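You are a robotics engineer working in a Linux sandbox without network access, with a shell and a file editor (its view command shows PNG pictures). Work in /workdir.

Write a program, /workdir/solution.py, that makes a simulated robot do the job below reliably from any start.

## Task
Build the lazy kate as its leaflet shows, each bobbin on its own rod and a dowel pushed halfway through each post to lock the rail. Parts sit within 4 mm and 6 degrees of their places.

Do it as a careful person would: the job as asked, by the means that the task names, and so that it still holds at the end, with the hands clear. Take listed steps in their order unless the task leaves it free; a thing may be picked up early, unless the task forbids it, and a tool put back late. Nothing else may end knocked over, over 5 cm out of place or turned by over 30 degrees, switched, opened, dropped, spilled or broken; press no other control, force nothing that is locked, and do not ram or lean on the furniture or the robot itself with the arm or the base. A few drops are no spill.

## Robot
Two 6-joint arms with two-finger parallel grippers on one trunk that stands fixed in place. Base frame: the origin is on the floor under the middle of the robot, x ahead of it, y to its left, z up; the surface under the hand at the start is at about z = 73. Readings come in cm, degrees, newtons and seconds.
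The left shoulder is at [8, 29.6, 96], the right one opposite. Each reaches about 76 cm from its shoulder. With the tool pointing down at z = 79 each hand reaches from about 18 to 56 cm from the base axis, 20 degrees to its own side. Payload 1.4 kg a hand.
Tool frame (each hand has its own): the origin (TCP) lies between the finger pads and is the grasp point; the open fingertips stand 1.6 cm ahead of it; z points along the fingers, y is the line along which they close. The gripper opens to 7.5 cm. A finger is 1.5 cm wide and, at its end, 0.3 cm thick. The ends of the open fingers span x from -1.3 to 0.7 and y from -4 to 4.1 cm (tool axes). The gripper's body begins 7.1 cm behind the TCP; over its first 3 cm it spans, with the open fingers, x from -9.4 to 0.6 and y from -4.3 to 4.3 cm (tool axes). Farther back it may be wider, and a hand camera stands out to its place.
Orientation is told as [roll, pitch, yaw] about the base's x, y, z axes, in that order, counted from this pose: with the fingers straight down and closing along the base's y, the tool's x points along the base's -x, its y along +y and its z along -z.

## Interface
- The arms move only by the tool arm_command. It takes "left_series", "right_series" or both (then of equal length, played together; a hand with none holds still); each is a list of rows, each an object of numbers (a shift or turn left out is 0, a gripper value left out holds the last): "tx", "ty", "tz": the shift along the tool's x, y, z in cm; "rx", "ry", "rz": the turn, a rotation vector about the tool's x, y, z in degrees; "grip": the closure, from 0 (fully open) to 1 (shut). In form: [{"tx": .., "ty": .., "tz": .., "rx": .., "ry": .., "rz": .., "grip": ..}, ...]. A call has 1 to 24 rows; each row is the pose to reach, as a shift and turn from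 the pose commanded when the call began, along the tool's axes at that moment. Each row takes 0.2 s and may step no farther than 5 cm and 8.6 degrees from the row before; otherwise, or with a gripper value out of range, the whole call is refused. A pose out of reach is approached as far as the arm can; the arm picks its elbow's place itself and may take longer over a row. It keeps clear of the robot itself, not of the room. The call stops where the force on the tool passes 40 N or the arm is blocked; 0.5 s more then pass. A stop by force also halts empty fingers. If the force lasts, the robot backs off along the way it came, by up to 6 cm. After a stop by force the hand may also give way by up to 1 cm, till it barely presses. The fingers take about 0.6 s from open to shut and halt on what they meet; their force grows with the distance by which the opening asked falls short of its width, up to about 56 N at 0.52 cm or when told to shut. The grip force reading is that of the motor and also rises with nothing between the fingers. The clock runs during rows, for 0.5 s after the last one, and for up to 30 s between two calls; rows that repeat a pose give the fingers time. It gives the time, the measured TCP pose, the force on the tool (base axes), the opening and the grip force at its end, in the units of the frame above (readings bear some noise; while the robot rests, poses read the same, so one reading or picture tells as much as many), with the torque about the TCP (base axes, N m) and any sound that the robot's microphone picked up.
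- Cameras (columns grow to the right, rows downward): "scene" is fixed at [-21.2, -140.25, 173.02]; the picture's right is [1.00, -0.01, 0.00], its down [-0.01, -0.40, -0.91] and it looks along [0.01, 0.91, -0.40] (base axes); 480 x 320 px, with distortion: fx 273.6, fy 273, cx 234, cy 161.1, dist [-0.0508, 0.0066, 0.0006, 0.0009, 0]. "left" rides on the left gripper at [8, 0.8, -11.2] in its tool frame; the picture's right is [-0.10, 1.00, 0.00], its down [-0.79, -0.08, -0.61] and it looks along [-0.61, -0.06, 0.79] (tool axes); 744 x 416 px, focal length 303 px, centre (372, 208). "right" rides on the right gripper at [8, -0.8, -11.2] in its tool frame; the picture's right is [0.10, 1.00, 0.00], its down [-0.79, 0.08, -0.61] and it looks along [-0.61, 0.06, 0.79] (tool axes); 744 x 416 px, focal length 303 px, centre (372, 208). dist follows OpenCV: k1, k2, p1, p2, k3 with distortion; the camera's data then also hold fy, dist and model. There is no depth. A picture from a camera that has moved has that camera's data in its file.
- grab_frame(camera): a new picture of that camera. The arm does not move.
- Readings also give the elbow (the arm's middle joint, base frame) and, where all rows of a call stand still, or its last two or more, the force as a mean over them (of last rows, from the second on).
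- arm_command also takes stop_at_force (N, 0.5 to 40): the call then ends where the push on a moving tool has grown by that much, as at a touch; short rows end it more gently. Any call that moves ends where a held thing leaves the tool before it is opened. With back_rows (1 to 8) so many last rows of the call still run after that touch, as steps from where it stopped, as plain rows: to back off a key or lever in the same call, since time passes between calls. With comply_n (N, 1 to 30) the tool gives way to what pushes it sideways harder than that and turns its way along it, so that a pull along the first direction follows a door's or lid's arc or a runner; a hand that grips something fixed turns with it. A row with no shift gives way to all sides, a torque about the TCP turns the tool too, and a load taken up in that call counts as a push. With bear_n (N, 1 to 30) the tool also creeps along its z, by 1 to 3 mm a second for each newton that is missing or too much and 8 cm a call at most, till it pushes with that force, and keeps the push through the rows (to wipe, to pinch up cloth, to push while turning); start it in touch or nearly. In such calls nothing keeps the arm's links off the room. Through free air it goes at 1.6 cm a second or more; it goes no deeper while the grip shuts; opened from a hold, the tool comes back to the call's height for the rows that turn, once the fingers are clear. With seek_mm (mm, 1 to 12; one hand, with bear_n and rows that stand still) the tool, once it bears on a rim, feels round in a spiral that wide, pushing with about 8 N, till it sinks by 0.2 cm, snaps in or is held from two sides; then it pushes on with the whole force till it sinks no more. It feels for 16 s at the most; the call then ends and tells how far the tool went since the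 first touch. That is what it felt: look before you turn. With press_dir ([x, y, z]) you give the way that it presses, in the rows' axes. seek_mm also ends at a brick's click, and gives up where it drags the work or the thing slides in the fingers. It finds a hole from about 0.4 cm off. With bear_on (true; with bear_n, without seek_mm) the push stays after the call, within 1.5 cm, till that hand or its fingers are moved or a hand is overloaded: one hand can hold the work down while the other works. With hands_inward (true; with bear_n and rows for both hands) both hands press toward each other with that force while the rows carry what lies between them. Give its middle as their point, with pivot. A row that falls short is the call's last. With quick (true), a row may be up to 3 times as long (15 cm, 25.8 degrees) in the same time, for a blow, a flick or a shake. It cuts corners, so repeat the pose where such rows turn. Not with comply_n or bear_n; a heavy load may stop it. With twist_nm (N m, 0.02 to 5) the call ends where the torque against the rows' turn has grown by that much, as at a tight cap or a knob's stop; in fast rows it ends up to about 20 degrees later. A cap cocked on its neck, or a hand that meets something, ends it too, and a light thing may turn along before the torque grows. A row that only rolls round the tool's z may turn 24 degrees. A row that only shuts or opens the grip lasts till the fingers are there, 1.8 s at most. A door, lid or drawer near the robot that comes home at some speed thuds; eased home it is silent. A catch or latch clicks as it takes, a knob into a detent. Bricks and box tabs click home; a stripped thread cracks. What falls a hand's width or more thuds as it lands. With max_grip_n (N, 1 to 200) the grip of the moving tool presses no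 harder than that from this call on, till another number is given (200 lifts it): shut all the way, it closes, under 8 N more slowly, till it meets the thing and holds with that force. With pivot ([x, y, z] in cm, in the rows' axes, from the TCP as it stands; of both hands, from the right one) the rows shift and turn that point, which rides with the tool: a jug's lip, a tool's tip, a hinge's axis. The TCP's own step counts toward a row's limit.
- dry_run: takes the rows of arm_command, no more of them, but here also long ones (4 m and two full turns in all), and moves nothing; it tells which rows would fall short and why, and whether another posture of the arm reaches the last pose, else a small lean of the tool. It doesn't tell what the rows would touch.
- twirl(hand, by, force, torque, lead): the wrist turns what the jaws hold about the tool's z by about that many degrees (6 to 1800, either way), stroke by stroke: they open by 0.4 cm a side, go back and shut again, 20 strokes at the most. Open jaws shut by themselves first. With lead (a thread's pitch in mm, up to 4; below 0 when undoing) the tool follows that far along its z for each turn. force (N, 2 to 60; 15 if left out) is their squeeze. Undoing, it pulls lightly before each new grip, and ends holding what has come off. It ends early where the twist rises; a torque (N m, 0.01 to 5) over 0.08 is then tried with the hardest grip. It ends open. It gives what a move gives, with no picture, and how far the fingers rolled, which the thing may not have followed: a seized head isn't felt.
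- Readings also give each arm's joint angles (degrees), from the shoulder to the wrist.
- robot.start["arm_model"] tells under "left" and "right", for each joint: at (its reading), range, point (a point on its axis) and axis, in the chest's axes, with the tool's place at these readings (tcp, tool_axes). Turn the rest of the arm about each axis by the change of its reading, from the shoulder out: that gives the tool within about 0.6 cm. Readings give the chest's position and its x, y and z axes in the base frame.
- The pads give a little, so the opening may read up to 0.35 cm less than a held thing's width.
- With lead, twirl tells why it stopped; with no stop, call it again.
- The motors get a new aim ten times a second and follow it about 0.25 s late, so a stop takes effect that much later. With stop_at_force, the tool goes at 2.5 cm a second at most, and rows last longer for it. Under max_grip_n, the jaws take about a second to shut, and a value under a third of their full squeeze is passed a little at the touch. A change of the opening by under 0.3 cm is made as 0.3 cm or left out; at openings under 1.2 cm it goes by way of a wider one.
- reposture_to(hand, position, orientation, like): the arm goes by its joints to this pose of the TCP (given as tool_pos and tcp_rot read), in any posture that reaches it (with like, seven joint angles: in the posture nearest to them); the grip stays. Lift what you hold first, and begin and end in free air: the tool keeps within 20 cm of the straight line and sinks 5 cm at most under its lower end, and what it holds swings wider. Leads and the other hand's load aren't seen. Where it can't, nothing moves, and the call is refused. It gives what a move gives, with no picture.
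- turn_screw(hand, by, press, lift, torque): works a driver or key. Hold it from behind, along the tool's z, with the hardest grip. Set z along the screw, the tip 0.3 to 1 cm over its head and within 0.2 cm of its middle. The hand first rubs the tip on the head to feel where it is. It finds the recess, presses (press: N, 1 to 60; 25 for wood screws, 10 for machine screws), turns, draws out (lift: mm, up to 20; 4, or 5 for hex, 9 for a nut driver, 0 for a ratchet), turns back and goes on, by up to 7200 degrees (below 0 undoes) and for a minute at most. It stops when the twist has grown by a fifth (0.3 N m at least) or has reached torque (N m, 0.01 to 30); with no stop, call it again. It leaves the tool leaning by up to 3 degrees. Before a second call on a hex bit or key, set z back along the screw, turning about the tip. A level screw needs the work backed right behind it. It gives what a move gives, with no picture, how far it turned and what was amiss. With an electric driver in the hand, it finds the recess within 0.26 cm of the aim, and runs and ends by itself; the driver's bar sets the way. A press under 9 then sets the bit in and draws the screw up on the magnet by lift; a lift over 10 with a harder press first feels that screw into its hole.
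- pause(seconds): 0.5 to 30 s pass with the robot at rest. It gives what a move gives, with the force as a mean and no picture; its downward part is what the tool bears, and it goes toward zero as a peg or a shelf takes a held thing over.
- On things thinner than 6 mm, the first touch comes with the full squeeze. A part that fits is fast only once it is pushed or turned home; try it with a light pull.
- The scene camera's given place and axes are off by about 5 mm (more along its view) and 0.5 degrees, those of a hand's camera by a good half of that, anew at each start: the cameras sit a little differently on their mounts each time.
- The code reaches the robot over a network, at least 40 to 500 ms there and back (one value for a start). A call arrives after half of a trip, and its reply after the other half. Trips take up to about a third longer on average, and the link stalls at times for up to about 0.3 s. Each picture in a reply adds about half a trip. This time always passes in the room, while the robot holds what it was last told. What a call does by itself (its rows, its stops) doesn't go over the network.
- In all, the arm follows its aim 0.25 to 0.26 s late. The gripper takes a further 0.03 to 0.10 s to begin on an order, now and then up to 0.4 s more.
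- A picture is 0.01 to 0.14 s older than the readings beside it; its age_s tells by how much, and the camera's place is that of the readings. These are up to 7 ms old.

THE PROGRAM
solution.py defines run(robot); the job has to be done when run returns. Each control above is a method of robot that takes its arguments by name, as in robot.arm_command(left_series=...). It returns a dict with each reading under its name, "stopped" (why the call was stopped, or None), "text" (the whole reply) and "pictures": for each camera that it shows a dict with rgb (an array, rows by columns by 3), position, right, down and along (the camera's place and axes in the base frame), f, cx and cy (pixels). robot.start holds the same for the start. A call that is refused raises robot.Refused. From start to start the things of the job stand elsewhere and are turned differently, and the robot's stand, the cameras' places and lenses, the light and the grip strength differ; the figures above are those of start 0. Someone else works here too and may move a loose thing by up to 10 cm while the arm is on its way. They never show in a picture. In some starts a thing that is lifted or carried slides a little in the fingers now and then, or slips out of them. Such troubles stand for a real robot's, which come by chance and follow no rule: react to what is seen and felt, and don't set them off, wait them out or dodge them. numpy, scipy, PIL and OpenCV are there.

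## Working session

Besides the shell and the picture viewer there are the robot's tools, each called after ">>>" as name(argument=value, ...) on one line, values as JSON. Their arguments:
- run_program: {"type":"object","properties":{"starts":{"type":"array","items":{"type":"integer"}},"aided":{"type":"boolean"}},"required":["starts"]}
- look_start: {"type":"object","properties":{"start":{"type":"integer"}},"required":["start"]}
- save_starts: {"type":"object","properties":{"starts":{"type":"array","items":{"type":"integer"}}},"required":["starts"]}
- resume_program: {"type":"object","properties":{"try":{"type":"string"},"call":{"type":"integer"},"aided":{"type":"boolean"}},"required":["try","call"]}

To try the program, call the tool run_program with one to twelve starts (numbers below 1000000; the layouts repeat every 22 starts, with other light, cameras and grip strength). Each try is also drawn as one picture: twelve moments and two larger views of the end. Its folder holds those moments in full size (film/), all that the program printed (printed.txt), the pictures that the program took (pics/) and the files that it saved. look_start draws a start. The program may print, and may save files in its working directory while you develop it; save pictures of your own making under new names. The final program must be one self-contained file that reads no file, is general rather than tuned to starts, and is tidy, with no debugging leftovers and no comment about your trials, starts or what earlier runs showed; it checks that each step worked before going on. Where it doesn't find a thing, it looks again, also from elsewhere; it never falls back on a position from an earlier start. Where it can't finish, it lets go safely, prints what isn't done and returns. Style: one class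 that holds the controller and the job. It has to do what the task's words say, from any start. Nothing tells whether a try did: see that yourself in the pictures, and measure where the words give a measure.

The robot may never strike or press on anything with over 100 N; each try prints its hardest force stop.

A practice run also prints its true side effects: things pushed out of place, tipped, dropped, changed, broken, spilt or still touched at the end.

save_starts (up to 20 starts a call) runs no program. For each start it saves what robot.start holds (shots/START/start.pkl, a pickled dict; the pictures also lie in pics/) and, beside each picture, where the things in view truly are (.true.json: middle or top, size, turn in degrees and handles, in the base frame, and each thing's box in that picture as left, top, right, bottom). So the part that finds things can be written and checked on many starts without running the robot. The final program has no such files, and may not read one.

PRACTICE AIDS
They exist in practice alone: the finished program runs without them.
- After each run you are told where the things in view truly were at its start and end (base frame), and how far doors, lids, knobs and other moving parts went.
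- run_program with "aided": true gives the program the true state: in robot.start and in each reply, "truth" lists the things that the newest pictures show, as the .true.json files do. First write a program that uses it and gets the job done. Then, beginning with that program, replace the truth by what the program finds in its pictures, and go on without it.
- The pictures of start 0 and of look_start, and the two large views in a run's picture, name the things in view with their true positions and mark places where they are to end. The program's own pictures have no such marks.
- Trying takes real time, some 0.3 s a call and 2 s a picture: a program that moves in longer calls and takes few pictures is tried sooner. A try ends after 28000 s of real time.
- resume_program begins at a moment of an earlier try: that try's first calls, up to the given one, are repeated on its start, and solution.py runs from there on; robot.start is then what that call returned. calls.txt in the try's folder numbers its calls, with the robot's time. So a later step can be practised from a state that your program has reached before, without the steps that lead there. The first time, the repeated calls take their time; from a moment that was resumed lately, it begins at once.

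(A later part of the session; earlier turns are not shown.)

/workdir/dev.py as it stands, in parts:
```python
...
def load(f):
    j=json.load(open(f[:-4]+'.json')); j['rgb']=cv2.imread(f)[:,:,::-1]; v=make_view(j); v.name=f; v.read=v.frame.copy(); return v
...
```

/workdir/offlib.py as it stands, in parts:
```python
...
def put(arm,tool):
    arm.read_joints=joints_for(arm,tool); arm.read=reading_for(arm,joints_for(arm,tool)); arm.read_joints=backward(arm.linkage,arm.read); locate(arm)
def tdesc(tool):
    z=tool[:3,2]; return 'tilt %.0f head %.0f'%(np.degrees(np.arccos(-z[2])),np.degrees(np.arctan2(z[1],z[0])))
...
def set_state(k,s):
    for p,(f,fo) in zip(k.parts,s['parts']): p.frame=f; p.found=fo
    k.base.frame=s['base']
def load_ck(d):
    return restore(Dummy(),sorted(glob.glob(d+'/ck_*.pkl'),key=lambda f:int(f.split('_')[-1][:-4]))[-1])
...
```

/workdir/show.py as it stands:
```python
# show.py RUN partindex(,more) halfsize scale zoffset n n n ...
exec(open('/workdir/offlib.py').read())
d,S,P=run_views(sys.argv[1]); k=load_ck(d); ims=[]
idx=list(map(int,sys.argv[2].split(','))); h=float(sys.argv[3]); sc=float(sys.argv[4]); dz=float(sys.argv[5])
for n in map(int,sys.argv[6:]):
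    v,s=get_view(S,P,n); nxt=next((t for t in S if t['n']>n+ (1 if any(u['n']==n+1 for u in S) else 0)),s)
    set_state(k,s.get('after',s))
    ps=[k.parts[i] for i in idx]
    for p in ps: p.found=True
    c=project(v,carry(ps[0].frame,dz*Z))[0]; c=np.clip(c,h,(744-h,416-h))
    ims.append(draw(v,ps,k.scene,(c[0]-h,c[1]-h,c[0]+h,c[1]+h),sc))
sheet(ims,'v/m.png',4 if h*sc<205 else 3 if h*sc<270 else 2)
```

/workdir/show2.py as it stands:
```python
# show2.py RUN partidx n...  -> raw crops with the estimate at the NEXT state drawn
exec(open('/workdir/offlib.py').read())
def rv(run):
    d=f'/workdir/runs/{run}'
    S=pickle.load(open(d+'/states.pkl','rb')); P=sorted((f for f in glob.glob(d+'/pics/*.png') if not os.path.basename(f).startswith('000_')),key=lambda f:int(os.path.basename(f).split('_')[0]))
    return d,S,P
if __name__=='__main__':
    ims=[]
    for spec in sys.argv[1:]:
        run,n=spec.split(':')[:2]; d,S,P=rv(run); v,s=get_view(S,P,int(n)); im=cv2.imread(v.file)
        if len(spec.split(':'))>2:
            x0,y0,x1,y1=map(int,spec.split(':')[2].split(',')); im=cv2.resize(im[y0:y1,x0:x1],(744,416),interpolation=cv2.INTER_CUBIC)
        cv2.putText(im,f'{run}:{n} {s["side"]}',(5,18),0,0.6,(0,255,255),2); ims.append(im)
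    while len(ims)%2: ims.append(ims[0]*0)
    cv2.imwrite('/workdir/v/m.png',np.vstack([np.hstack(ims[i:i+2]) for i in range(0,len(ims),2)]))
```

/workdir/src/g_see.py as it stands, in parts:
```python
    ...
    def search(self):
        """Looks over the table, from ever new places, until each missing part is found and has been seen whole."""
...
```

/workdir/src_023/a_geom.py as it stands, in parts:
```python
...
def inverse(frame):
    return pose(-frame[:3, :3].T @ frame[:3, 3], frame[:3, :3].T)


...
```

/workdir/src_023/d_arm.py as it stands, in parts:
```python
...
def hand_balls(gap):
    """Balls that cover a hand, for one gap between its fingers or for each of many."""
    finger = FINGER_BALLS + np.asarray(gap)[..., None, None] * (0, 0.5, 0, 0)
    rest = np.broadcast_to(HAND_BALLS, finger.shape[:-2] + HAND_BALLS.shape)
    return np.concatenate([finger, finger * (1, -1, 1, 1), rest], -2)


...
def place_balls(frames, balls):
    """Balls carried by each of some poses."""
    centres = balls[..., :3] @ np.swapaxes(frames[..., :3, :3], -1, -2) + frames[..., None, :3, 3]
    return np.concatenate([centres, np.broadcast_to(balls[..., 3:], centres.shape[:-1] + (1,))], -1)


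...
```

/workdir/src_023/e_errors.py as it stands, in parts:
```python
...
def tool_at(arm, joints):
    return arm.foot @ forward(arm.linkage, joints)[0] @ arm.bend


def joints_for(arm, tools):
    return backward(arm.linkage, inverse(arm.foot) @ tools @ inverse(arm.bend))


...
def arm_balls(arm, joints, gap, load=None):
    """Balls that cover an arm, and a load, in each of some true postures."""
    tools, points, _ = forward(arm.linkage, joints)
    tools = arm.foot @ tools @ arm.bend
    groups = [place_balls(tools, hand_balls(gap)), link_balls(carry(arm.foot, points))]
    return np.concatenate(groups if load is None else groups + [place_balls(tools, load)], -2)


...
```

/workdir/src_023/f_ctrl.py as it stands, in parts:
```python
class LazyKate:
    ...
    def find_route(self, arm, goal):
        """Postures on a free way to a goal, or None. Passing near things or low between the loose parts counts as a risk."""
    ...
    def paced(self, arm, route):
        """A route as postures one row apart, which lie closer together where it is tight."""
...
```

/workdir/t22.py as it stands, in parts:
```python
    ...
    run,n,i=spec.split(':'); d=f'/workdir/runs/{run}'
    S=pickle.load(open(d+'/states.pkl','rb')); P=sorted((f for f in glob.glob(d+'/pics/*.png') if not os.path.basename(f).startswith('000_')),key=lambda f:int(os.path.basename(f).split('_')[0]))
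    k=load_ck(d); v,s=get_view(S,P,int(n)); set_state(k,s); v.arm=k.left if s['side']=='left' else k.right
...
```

```bash
cd /workdir && grep -nE "STOP|TROUBLE|PLAN" runs/023_start4/notes.txt | tail -22 | cut -c1-420 | head -12; cat > /tmp/q.py <<'E'
__name__='x'
exec(open('/workdir/t13.py').read())
import re
d='/workdir/runs/023_start4'; k=load_ck(d)
print([ (a.side,a.linkage.foot,a.linkage.links.tolist()) for a in k.arms])
E
python /tmp/q.py
```

```text
355:[147] PLAN rod left 4.4 grip [-0.02 -0.02  6.99] toolz [ 0.74  0.19 -0.65] drop 0.0 stop None
401:[167] PLAN washer left 6.2 grip [-0.22 -0.13  1.22] toolz [ 0.22  0.13 -0.97] drop 5 stop None
418:[176] PLAN washer left 1.8 grip [-0.11 -0.1   1.28] toolz [ 0.2   0.12 -0.97] drop 5 stop None
476:[202] PLAN washer left 7.1 grip [-0.22 -0.13  1.22] toolz [ 0.22  0.13 -0.97] drop 5 stop None
491:[211] PLAN washer left 2.6 grip [-0.   -0.01  1.23] toolz [ 0.19  0.13 -0.97] drop 5 stop None
550:[236] PLAN washer left 6.9 grip [-0.22 -0.13  1.22] toolz [ 0.22  0.13 -0.97] drop 5 stop None
565:[245] PLAN washer left 2.4 grip [-0.35 -0.22  1.31] toolz [ 0.2   0.13 -0.97] drop 5 stop None
616:[268] PLAN yellow bobbin right 9.9 grip [0.   0.   9.75] toolz [ 0.71 -0.   -0.71] drop 0.1 stop None
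623:[271] TROUBLE the right arm did not arrive: None
626:[272] TROUBLE the right arm did not arrive: None
629:[273] TROUBLE the right arm did not arrive: None
632:[274] TROUBLE the right arm did not arrive: None
[('left', array([ 6.  , 29.99, 91.91]), [[2.000397232202719, -0.0033035429021097684, 4.090000000000003], [-0.005814240527847403, 0.004362460888174269, 26.399733846452733], [24.502689996339353, -0.0025334759727790868, 6.002514183639278], [0.0018861072404092738, -0.004109133340151061, -7.399497422055489], [-4.3955756416939025, 0.0020975353075058933, -16.633749825540264]]), ('right', array([  6.  , -30.01,  91.91]), [[2.0012478728032974, -0.0026365887600405813, 4.090000000000003], [0.0036224358117848965, 0.0030614239347492855, 26.399414340201616], [24.500323323189498, 0.008117659596244664, 6.001532401210511], [-0.008731018612479602, -0.004057738257323251, -7.406582696164662], [-4.39197061351139, 0.005607795813070027, -16.62321484537611]])]
```

```bash
cd /workdir && sed -n 616,634p runs/023_start4/notes.txt | cut -c1-520; grep -l "robot's body\|not reached\|fell short" runs/023_*/notes.txt; grep -h "robot's body\|not reached\|fell short\|other arm" runs/023_*/notes.txt | cut -c1-300 | sort | uniq | head -20
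```

```text
[268] PLAN yellow bobbin right 9.9 grip [0.   0.   9.75] toolz [ 0.71 -0.   -0.71] drop 0.1 stop None
[268] route right 0 0.0 2
[269] t=408.4 right n=16  tool=[ -4.48 -40.23  13.4 ] F=[1.9, 0.0, -0.5] gap=7.49 
[270] anchor right 0.88 32 [-0.01  0.06 -0.15 -0.12  0.19 -0.  ]
[270] sight yellow bobbin False 0.14 174 [ 0.9  -0.14  0.01  1.07  0.75 -0.08] scan
[270] route right 0 0.0 3
[271] t=410.7 right n=11  tool=[-12.48 -38.34  19.22] F=[1.4, -0.9, 1.8] gap=7.49 right hand out of reach, approached as far as the arm can: row 6 (row 6: the arm would meet the robot's body; short by 1.1 cm and 2.0 degrees)
[271] TROUBLE the right arm did not arrive: None
[271] route right 0 0.0 2
[272] t=411.6 right n=6  tool=[-12.48 -38.34  19.22] F=[1.0, 0.1, 0.0] gap=7.49 right hand out of reach, approached as far as the arm can: row 1 (row 1: the arm would meet the robot's body; short by 1.7 cm and 3.0 degrees)
[272] TROUBLE the right arm did not arrive: None
[272] route right 0 0.0 2
[273] t=412.5 right n=6  tool=[-12.48 -38.34  19.21] F=[0.7, 0.3, 1.3] gap=7.49 right hand out of reach, approached as far as the arm can: row 1 (row 1: the arm would meet the robot's body; short by 1.8 cm and 3.0 degrees)
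[273] TROUBLE the right arm did not arrive: None
[273] route right 0 0.0 2
[274] t=413.5 right n=6  tool=[-12.49 -38.34  19.21] F=[1.6, -0.1, 0.8] gap=7.49 right hand out of reach, approached as far as the arm can: row 1 (row 1: the arm would meet the robot's body; short by 1.8 cm and 3.0 degrees)
[274] TROUBLE the right arm did not arrive: None
[274] route right 0 0.0 2
[275] t=414.4 right n=6  tool=[-12.49 -38.34  19.21] F=[0.8, -0.7, 0.4] gap=7.49 right hand out of reach, approached as far as the arm can: row 1 (row 1: the arm would meet the robot's body; short by 1.7 cm and 3.0 degrees)
runs/023_start4/notes.txt
[271] t=410.7 right n=11  tool=[-12.48 -38.34  19.22] F=[1.4, -0.9, 1.8] gap=7.49 right hand out of reach, approached as far as the arm can: row 6 (row 6: the arm would meet the robot's body; short by 1.1 cm and 2.0 degrees)
[272] t=411.6 right n=6  tool=[-12.48 -38.34  19.22] F=[1.0, 0.1, 0.0] gap=7.49 right hand out of reach, approached as far as the arm can: row 1 (row 1: the arm would meet the robot's body; short by 1.7 cm and 3.0 degrees)
[273] t=412.5 right n=6  tool=[-12.48 -38.34  19.21] F=[0.7, 0.3, 1.3] gap=7.49 right hand out of reach, approached as far as the arm can: row 1 (row 1: the arm would meet the robot's body; short by 1.8 cm and 3.0 degrees)
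[274] t=413.5 right n=6  tool=[-12.49 -38.34  19.21] F=[1.6, -0.1, 0.8] gap=7.49 right hand out of reach, approached as far as the arm can: row 1 (row 1: the arm would meet the robot's body; short by 1.8 cm and 3.0 degrees)
[275] t=414.4 right n=6  tool=[-12.49 -38.34  19.21] F=[0.8, -0.7, 0.4] gap=7.49 right hand out of reach, approached as far as the arm can: row 1 (row 1: the arm would meet the robot's body; short by 1.7 cm and 3.0 degrees)
[276] t=415.3 right n=6  tool=[-12.5  -38.34  19.2 ] F=[0.8, -0.7, 0.4] gap=7.49 right hand out of reach, approached as far as the arm can: row 1 (row 1: the arm would meet the robot's body; short by 1.9 cm and 3.0 degrees)
[277] t=416.2 right n=6  tool=[-12.59 -38.32  19.21] F=[1.4, -0.9, 1.1] gap=7.49 right hand out of reach, approached as far as the arm can: row 1 (row 1: the arm would meet the robot's body; short by 1.6 cm and 3.0 degrees)
[278] t=417.1 right n=6  tool=[-12.59 -38.32  19.21] F=[1.1, -0.3, 0.5] gap=7.49 right hand out of reach, approached as far as the arm can: row 1 (row 1: the arm would meet the robot's body; short by 1.8 cm and 3.0 degrees)
[279] t=418.1 right n=6  tool=[-12.6  -38.32  19.2 ] F=[1.4, -1.3, 0.9] gap=7.49 right hand out of reach, approached as far as the arm can: row 1 (row 1: the arm would meet the robot's body; short by 1.8 cm and 3.0 degrees)
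[280] t=419.0 right n=6  tool=[-12.6  -38.32  19.2 ] F=[1.6, 0.2, 0.9] gap=7.49 right hand out of reach, approached as far as the arm can: row 1 (row 1: the arm would meet the robot's body; short by 1.8 cm and 3.0 degrees)
[281] t=419.9 right n=6  tool=[-12.6  -38.32  19.19] F=[1.7, -1.0, 0.3] gap=7.49 right hand out of reach, approached as far as the arm can: row 1 (row 1: the arm would meet the robot's body; short by 1.8 cm and 3.0 degrees)
[282] t=420.8 right n=6  tool=[-12.61 -38.32  19.19] F=[1.4, 0.3, 0.1] gap=7.49 right hand out of reach, approached as far as the arm can: row 1 (row 1: the arm would meet the robot's body; short by 1.7 cm and 3.0 degrees)
[283] t=421.8 right n=6  tool=[-12.61 -38.32  19.19] F=[0.9, -0.6, 0.9] gap=7.49 right hand out of reach, approached as far as the arm can: row 1 (row 1: the arm would meet the robot's body; short by 1.8 cm and 3.0 degrees)
[284] t=422.7 right n=6  tool=[-12.61 -38.32  19.18] F=[2.0, -0.2, 1.0] gap=7.49 right hand out of reach, approached as far as the arm can: row 1 (row 1: the arm would meet the robot's body; short by 1.8 cm and 3.0 degrees)
```

```bash
cd /workdir && cat > /tmp/q.py <<'E'
__name__='x'
exec(open('/workdir/t13.py').read())
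import re
d='/workdir/runs/023_start4'; k=load_ck(d)
L=[l for l in open(d+'/calls.txt')]; print(L[270][:600])
S=pickle.load(open(d+'/states.pkl','rb'))
s=[s for s in S if s['n']==270][0]; a=k.right; put(a,s['tool']); set_state(k,s)
p=k.parts[8]; p.found=False
travel=[]
def tr(arm,tool,may_park=True): print(arm.side,tool[:3,3],tdesc(tool)); travel.append(tool); raise KeyError
k.travel=tr
try: k.search()
except KeyError: pass
r=k.find_route(a,joints_for(a,travel[0])); J=np.array(k.paced(a,r))
for j in J:
    b=place_balls(inverse(a.foot),arm_balls(a,j,7.5)); t=tool_at(a,j)
    dd=np.hypot(b[:,0]-7,b[:,1]+30)-b[:,3]; dd[b[:,2]>104]=99; i=np.argmin(dd)
    print(t[:3,3],tdesc(t),j,b[i],dd[i].round(1))
print('closest in all views')
out=[]
for d in glob.glob('/workdir/runs/02[23]_*'):
    k=load_ck(d)
    for s in pickle.load(open(d+'/states.pkl','rb')):
        a=k.left if s['side']=='left' else k.right
        b=place_balls(inverse(a.foot)@s['tool'],hand_balls(7.5)); dd=np.hypot(b[:,0]-7,np.abs(b[:,1])-30)-b[:,3]; i=np.argmin(dd); out.append((round(dd[i],1),tuple(b[i].round(1))))
for o in sorted(set(out))[:25]: print(o)
E
python /tmp/q.py 2>&1 | cut -c1-250
```

```text
271 410.7 s arm_command

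right [-19.21 -35.67  17.61] tilt 35 head -15
route right 0 0.0 3
[ -6.27 -40.34  15.54] tilt 44 head 1 [ -6.75 -17.97  60.16 -84.65   4.65   4.96] [ 20.43 -32.33  91.16   2.6 ] 11.0
[ -7.82 -40.38  17.22] tilt 44 head 1 [ -7.32 -24.49  59.64 -77.57   5.03   5.38] [ 18.92 -32.35  92.88   2.6 ] 9.5
[ -9.34 -40.36  18.54] tilt 44 head 1 [ -7.81 -30.16  59.18 -71.4    5.36   5.74] [ 17.43 -32.31  94.24   2.6 ] 8.1
[-10.95 -40.29  19.68] tilt 44 head 1 [ -8.29 -35.68  58.74 -65.41   5.69   6.1 ] [ 15.85 -32.24  95.42   2.6 ] 6.5
[-12.26 -39.    19.22] tilt 42 head -1 [ -3.87 -37.38  59.15 -61.88   1.84   0.33] [ 14.7  -30.38  95.63   2.6 ] 5.1
[-13.74 -37.83  18.76] tilt 39 head -2 [  0.95 -39.23  59.61 -58.02  -2.35  -5.97] [ 13.43 -28.57  95.83   2.6 ] 4.0
[-15.43 -36.81  18.33] tilt 37 head -5 [  6.48 -41.36  60.13 -53.59  -7.16 -13.19] [ 11.99 -26.78  95.98   2.6 ] 3.3
[-17.31 -36.04  17.92] tilt 36 head -10 [ 12.82 -43.8   60.73 -48.52 -12.68 -21.48] [ 10.41 -25.12  96.03   2.6 ] 3.4
[-19.21 -35.66  17.61] tilt 35 head -15 [ 19.83 -46.5   61.39 -42.91 -18.78 -30.64] [  8.78 -23.75  95.88   2.6 ] 3.9
closest in all views
(1.4, (11.0, -30.8, 108.5, 2.6))
(7.6, (17.1, -31.9, 95.6, 2.6))
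(8.0, (17.6, -29.7, 109.1, 2.6))
(8.1, (17.6, -29.1, 96.4, 2.6))
(8.3, (16.3, 35.8, 111.2, 2.6))
(8.3, (17.6, -27.5, 88.5, 2.6))
(8.4, (16.3, 35.8, 111.2, 2.6))
(8.4, (17.8, 31.7, 90.9, 2.6))
(8.5, (16.4, 35.9, 111.8, 2.6))
(8.6, (16.0, -23.4, 95.7, 2.6))
(8.6, (16.4, 35.9, 111.8, 2.6))
(8.6, (16.5, 35.9, 111.8, 2.6))
(8.6, (16.5, 36.0, 111.4, 2.6))
(8.6, (16.6, 35.7, 111.8, 2.6))
(8.6, (18.0, -31.6, 88.3, 2.6))
(8.7, (16.6, 35.9, 111.5, 2.6))
(8.7, (16.7, -35.9, 111.4, 2.6))
(8.7, (16.7, 35.9, 111.5, 2.6))
(8.7, (17.0, -24.8, 109.7, 2.6))
(8.8, (16.8, -35.9, 111.5, 2.6))
(8.8, (18.0, 32.9, 90.6, 2.6))
(8.9, (16.8, -35.9, 111.5, 2.6))
(8.9, (16.9, -35.9, 111.5, 2.6))
(8.9, (16.9, -35.8, 111.5, 2.6))
(8.9, (17.0, -35.8, 111.4, 2.6))
```

```bash
cd /workdir && cat t21.py; cat t19.py | head -50
```

```text
__name__='x'
exec(open('/workdir/show2.py').read())
import re
from scipy.optimize import least_squares
LazyKate.note=lambda s,*a:None
data=[]
for run in ('023_start3','023_start12','023_start5','023_start6','023_start7','023_start1','023_start15'):
    d,S,P=rv(run); cks=sorted(int(f.split('_')[-1][:-4]) for f in glob.glob(d+'/ck_*.pkl'))
    k=restore(Dummy(),f'{d}/ck_{cks[11]}.pkl')
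    for s in [s for s in S if cks[2]<s['n']<cks[11]+8][::7]:
        v,s=get_view(S,P,s['n']); set_state(k,s); v.rgb=v.rgb.astype(np.float32)
        for p in k.parts[:2]:
            p.frame=k.base.frame@p.seat
            e=outline(v,[p],k.scene,3.0)
            if len(e.points)<60: continue
            dist=np.linalg.norm(v.frame[:3,3]-carry(p.frame,p.middle))
            if dist>36: continue
            f,sure=find_edges(v,e,3); miss=((f-project(v,e.points)[0])*e.normal).sum(1)
            sl=edge_slopes(v,e,e.points,np.zeros(3))[:,:3]; loc=carry(inverse(p.frame),e.points)
            data.append((loc,e.kind,miss,sure,sl))
print(len(data))
loc,kind,miss,sure,sl=[np.concatenate(x) for x in zip(*data)]; vid=np.concatenate([[i]*len(d[0]) for i,d in enumerate(data)])
body_=(loc[:,2]<13.1)&(kind!=2)&((np.abs(loc[:,0])>0.8)|(np.abs(loc[:,1])>1.0)); ten=(loc[:,2]>13.0)&~body_&(kind!=2); hole_=kind==2
A=np.column_stack([body_*np.sign(loc[:,0])*(np.abs(loc[:,0])>0.9)*sl[:,0],body_*np.sign(loc[:,1])*(np.abs(loc[:,1])>1.1)*sl[:,1],body_*(loc[:,2]>12.75)*sl[:,2],body_*(loc[:,2]<2.05)*sl[:,2],
  ten*np.sign(loc[:,0])*(np.abs(loc[:,0])>0.6)*sl[:,0],ten*np.sign(loc[:,1])*(np.abs(loc[:,1])>0.8)*sl[:,1],ten*(loc[:,2]>16.1)*sl[:,2],hole_*sl[:,2],sl[:,0],sl[:,1],sl[:,0]*loc[:,2]/16])
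ok=(sure>0.4)&(kind!=1)
r=least_squares(lambda x:(A[ok]@x-miss[ok]),np.zeros(A.shape[1]),loss='cauchy',f_scale=0.7)
np.set_printoptions(precision=3)
for n,x,c in zip('bodyx bodyy shoulder foot tenx teny top hole dx dy leanx'.split(),r.x,(A[ok]!=0).sum(0)): print(n,round(x,3),c)
# hold tracker harness: t19.py stride [name regex] [part 0/1]
__name__='x'
exec(open('/workdir/show2.py').read())
import re,copy
from collections import defaultdict
cases=pickle.load(open('cases.pkl','rb')); stride=int(sys.argv[1]); rx=sys.argv[2] if len(sys.argv)>2 else ''
half=int(sys.argv[3]) if len(sys.argv)>3 else None
LOG=[]
LazyKate.note=lambda s,*a:LOG.append(a)
cache={}
def setup(c):
    if c['run'] not in cache: cache[c['run']]=rv(c['run'])
    d,S,P=cache[c['run']]; k=restore(Dummy(),f"{d}/ck_{c['ck']}.pkl"); k.unknown=[]
    vs=[get_view(S,P,n) for n in c['ns']]; set_state(k,vs[-1][1]); views=[]
    for v,s in vs:
        a=k.left if s['side']=='left' else k.right; put(a,s['tool']); a.gap=s['gap']; a.bend=a.bend@inverse(a.tool)@s['tool']; locate(a); v.arm=a; views.append(v)
    arm=views[0].arm; p=k.parts[c['idx']]; arm.part=p; p.found=True; arm.width=arm.gap+0.1; set_hold(arm,p.frame,0.1,1.5)
    return k,arm,p,views
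def dist(p,A,B):
    pts=np.array([(0,0,0),(0,0,p.length)]) if p.name!='rail' else np.array([(0,-14,0),(0,14,0)])
    return np.linalg.norm(carry(A,pts)-carry(B,pts),axis=1).max()
def trial(k,arm,p,views,frame):
    keep=copy.deepcopy({a:b for a,b in vars(arm).items() if a not in('part','linkage')}); f0=p.frame
    set_hold(arm,frame,0.1,1.5); LOG.clear(); k.track_held(arm,views); r=p.frame; sl=[l for l in LOG if l[0]=='SLID']
    vars(arm).update(keep); p.frame=f0; return r,sl
if os.environ.get('LIB') is None:
  rng=np.random.default_rng(1); stat=defaultdict(lambda:np.zeros(4)); t0=time.process_time(); cnt=defaultdict(int); tot=0
  for c in cases:
    if not re.search(rx,c['name']+str(len(c['ns']))) or (c['err'] or 0)>0.3 or (c['run'],c['name']) in (('023_start1','rail'),('023_start3','post'),('023_start6','post')): continue
    key=(c['name'].split()[-1],len(c['ns'])); cnt[key]+=1
    N=sum(1 for x in cases if (x['name'].split()[-1],len(x['ns']))==key); every=max(1,N//stride)
    if cnt[key]%every: continue
    tot+=1; seeds=rng.uniform(size=4)
    if half is not None and tot%2!=half: continue
    k,arm,p,views=setup(c); f0=p.frame
    ref,sl=trial(k,arm,p,views,f0); jump=dist(p,ref,f0)>0.7
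    if jump: print('JUMP',c['run'],c['ns'],c['name'],sl,'was slid' if c['slid'] else '')
    y=arm.tool[:3,1]; down=unit(-Z+y*y[2]); size=0.5+2.1*seeds[0] if p.name not in('washer','rail','dowel','peg') else 0.3+0.5*seeds[0]
    tw=np.r_[down*size,y*(seeds[1]-0.5)*16]
    base=f0 if jump else ref
    r,sl=trial(k,arm,p,views,twisted(base,-tw,arm.tool[:3,3])); bad=dist(p,r,base)>0.5
    if bad: print('MISS',c['run'],c['ns'],c['name'],'slide %.1f %.0f'%(size,(seeds[1]-0.5)*16),'left %.1f'%dist(p,r,base),[(s[1],s[2:]) for s in sl])
    stat[key]+=(1,jump,bad,0)
  for key,v in stat.items(): print(key,v[:3])
  print('cpu',time.process_time()-t0)
```

```bash
cd /workdir && for L in "16.2 0.05" "16.4 0.05" "16.4 0.15" "16.4 0.25"; do set -- $L; sed "s/^data=\[\]/data=[]; POST[2].frame[2,3]=(13+$1)\/2; POST[2].half[2]=($1-13)\/2; POST[2].bevel=$2/; s/loc\[:,2\]>16.1/loc[:,2]>$1-0.06-0.6*$2/; s/>0.6)\*sl/>0.5)*sl/; s/>0.8)\*sl\[:,1\],ten/>0.7)*sl[:,1],ten/" t21.py > /tmp/t21b.py; echo "== $L: $(python /tmp/t21b.py | tr '\n' ';')"; done
grep -n "SURVEY 4" runs/023_start3/notes.txt | tail -3
```

```text
== 16.2 0.05: 126;bodyx -0.011 8531;bodyy -0.016 8406;shoulder -0.021 389;foot 0.029 952;tenx 0.015 2439;teny -0.007 2360;top 0.057 551;hole -0.002 786;dx -0.016 12428;dy -0.006 12428;leanx 0.033 12428;
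== 16.4 0.05: 128;bodyx -0.011 8568;bodyy -0.017 8435;shoulder -0.021 399;foot 0.029 952;tenx 0.015 2514;teny -0.007 2445;top -0.047 470;hole -0.002 788;dx -0.016 12531;dy -0.006 12531;leanx 0.033 12531;
== 16.4 0.15: 125;bodyx -0.012 8519;bodyy -0.016 8392;shoulder -0.021 386;foot 0.029 952;tenx 0.05 2229;teny 0.001 2140;top -0.036 444;hole -0.002 778;dx -0.014 12216;dy -0.006 12216;leanx 0.03 12216;
== 16.4 0.25: 120;bodyx -0.011 8455;bodyy -0.016 8326;shoulder -0.021 371;foot 0.029 952;tenx 0.073 1636;teny 0.018 1654;top -0.02 345;hole -0.003 725;dx -0.014 11646;dy -0.007 11646;leanx 0.029 11646;
1002:[421] SURVEY 4 [-0.01  0.01  0.  ] est [  1.27 -12.9    8.67] true [  1.3 -12.8   8.8] tilt 0
```

```bash
cd /workdir && python show.py 023_start3 0 32 6 15.5 419 421 435 438 437 434 && echo ok
```

```text
ok
```

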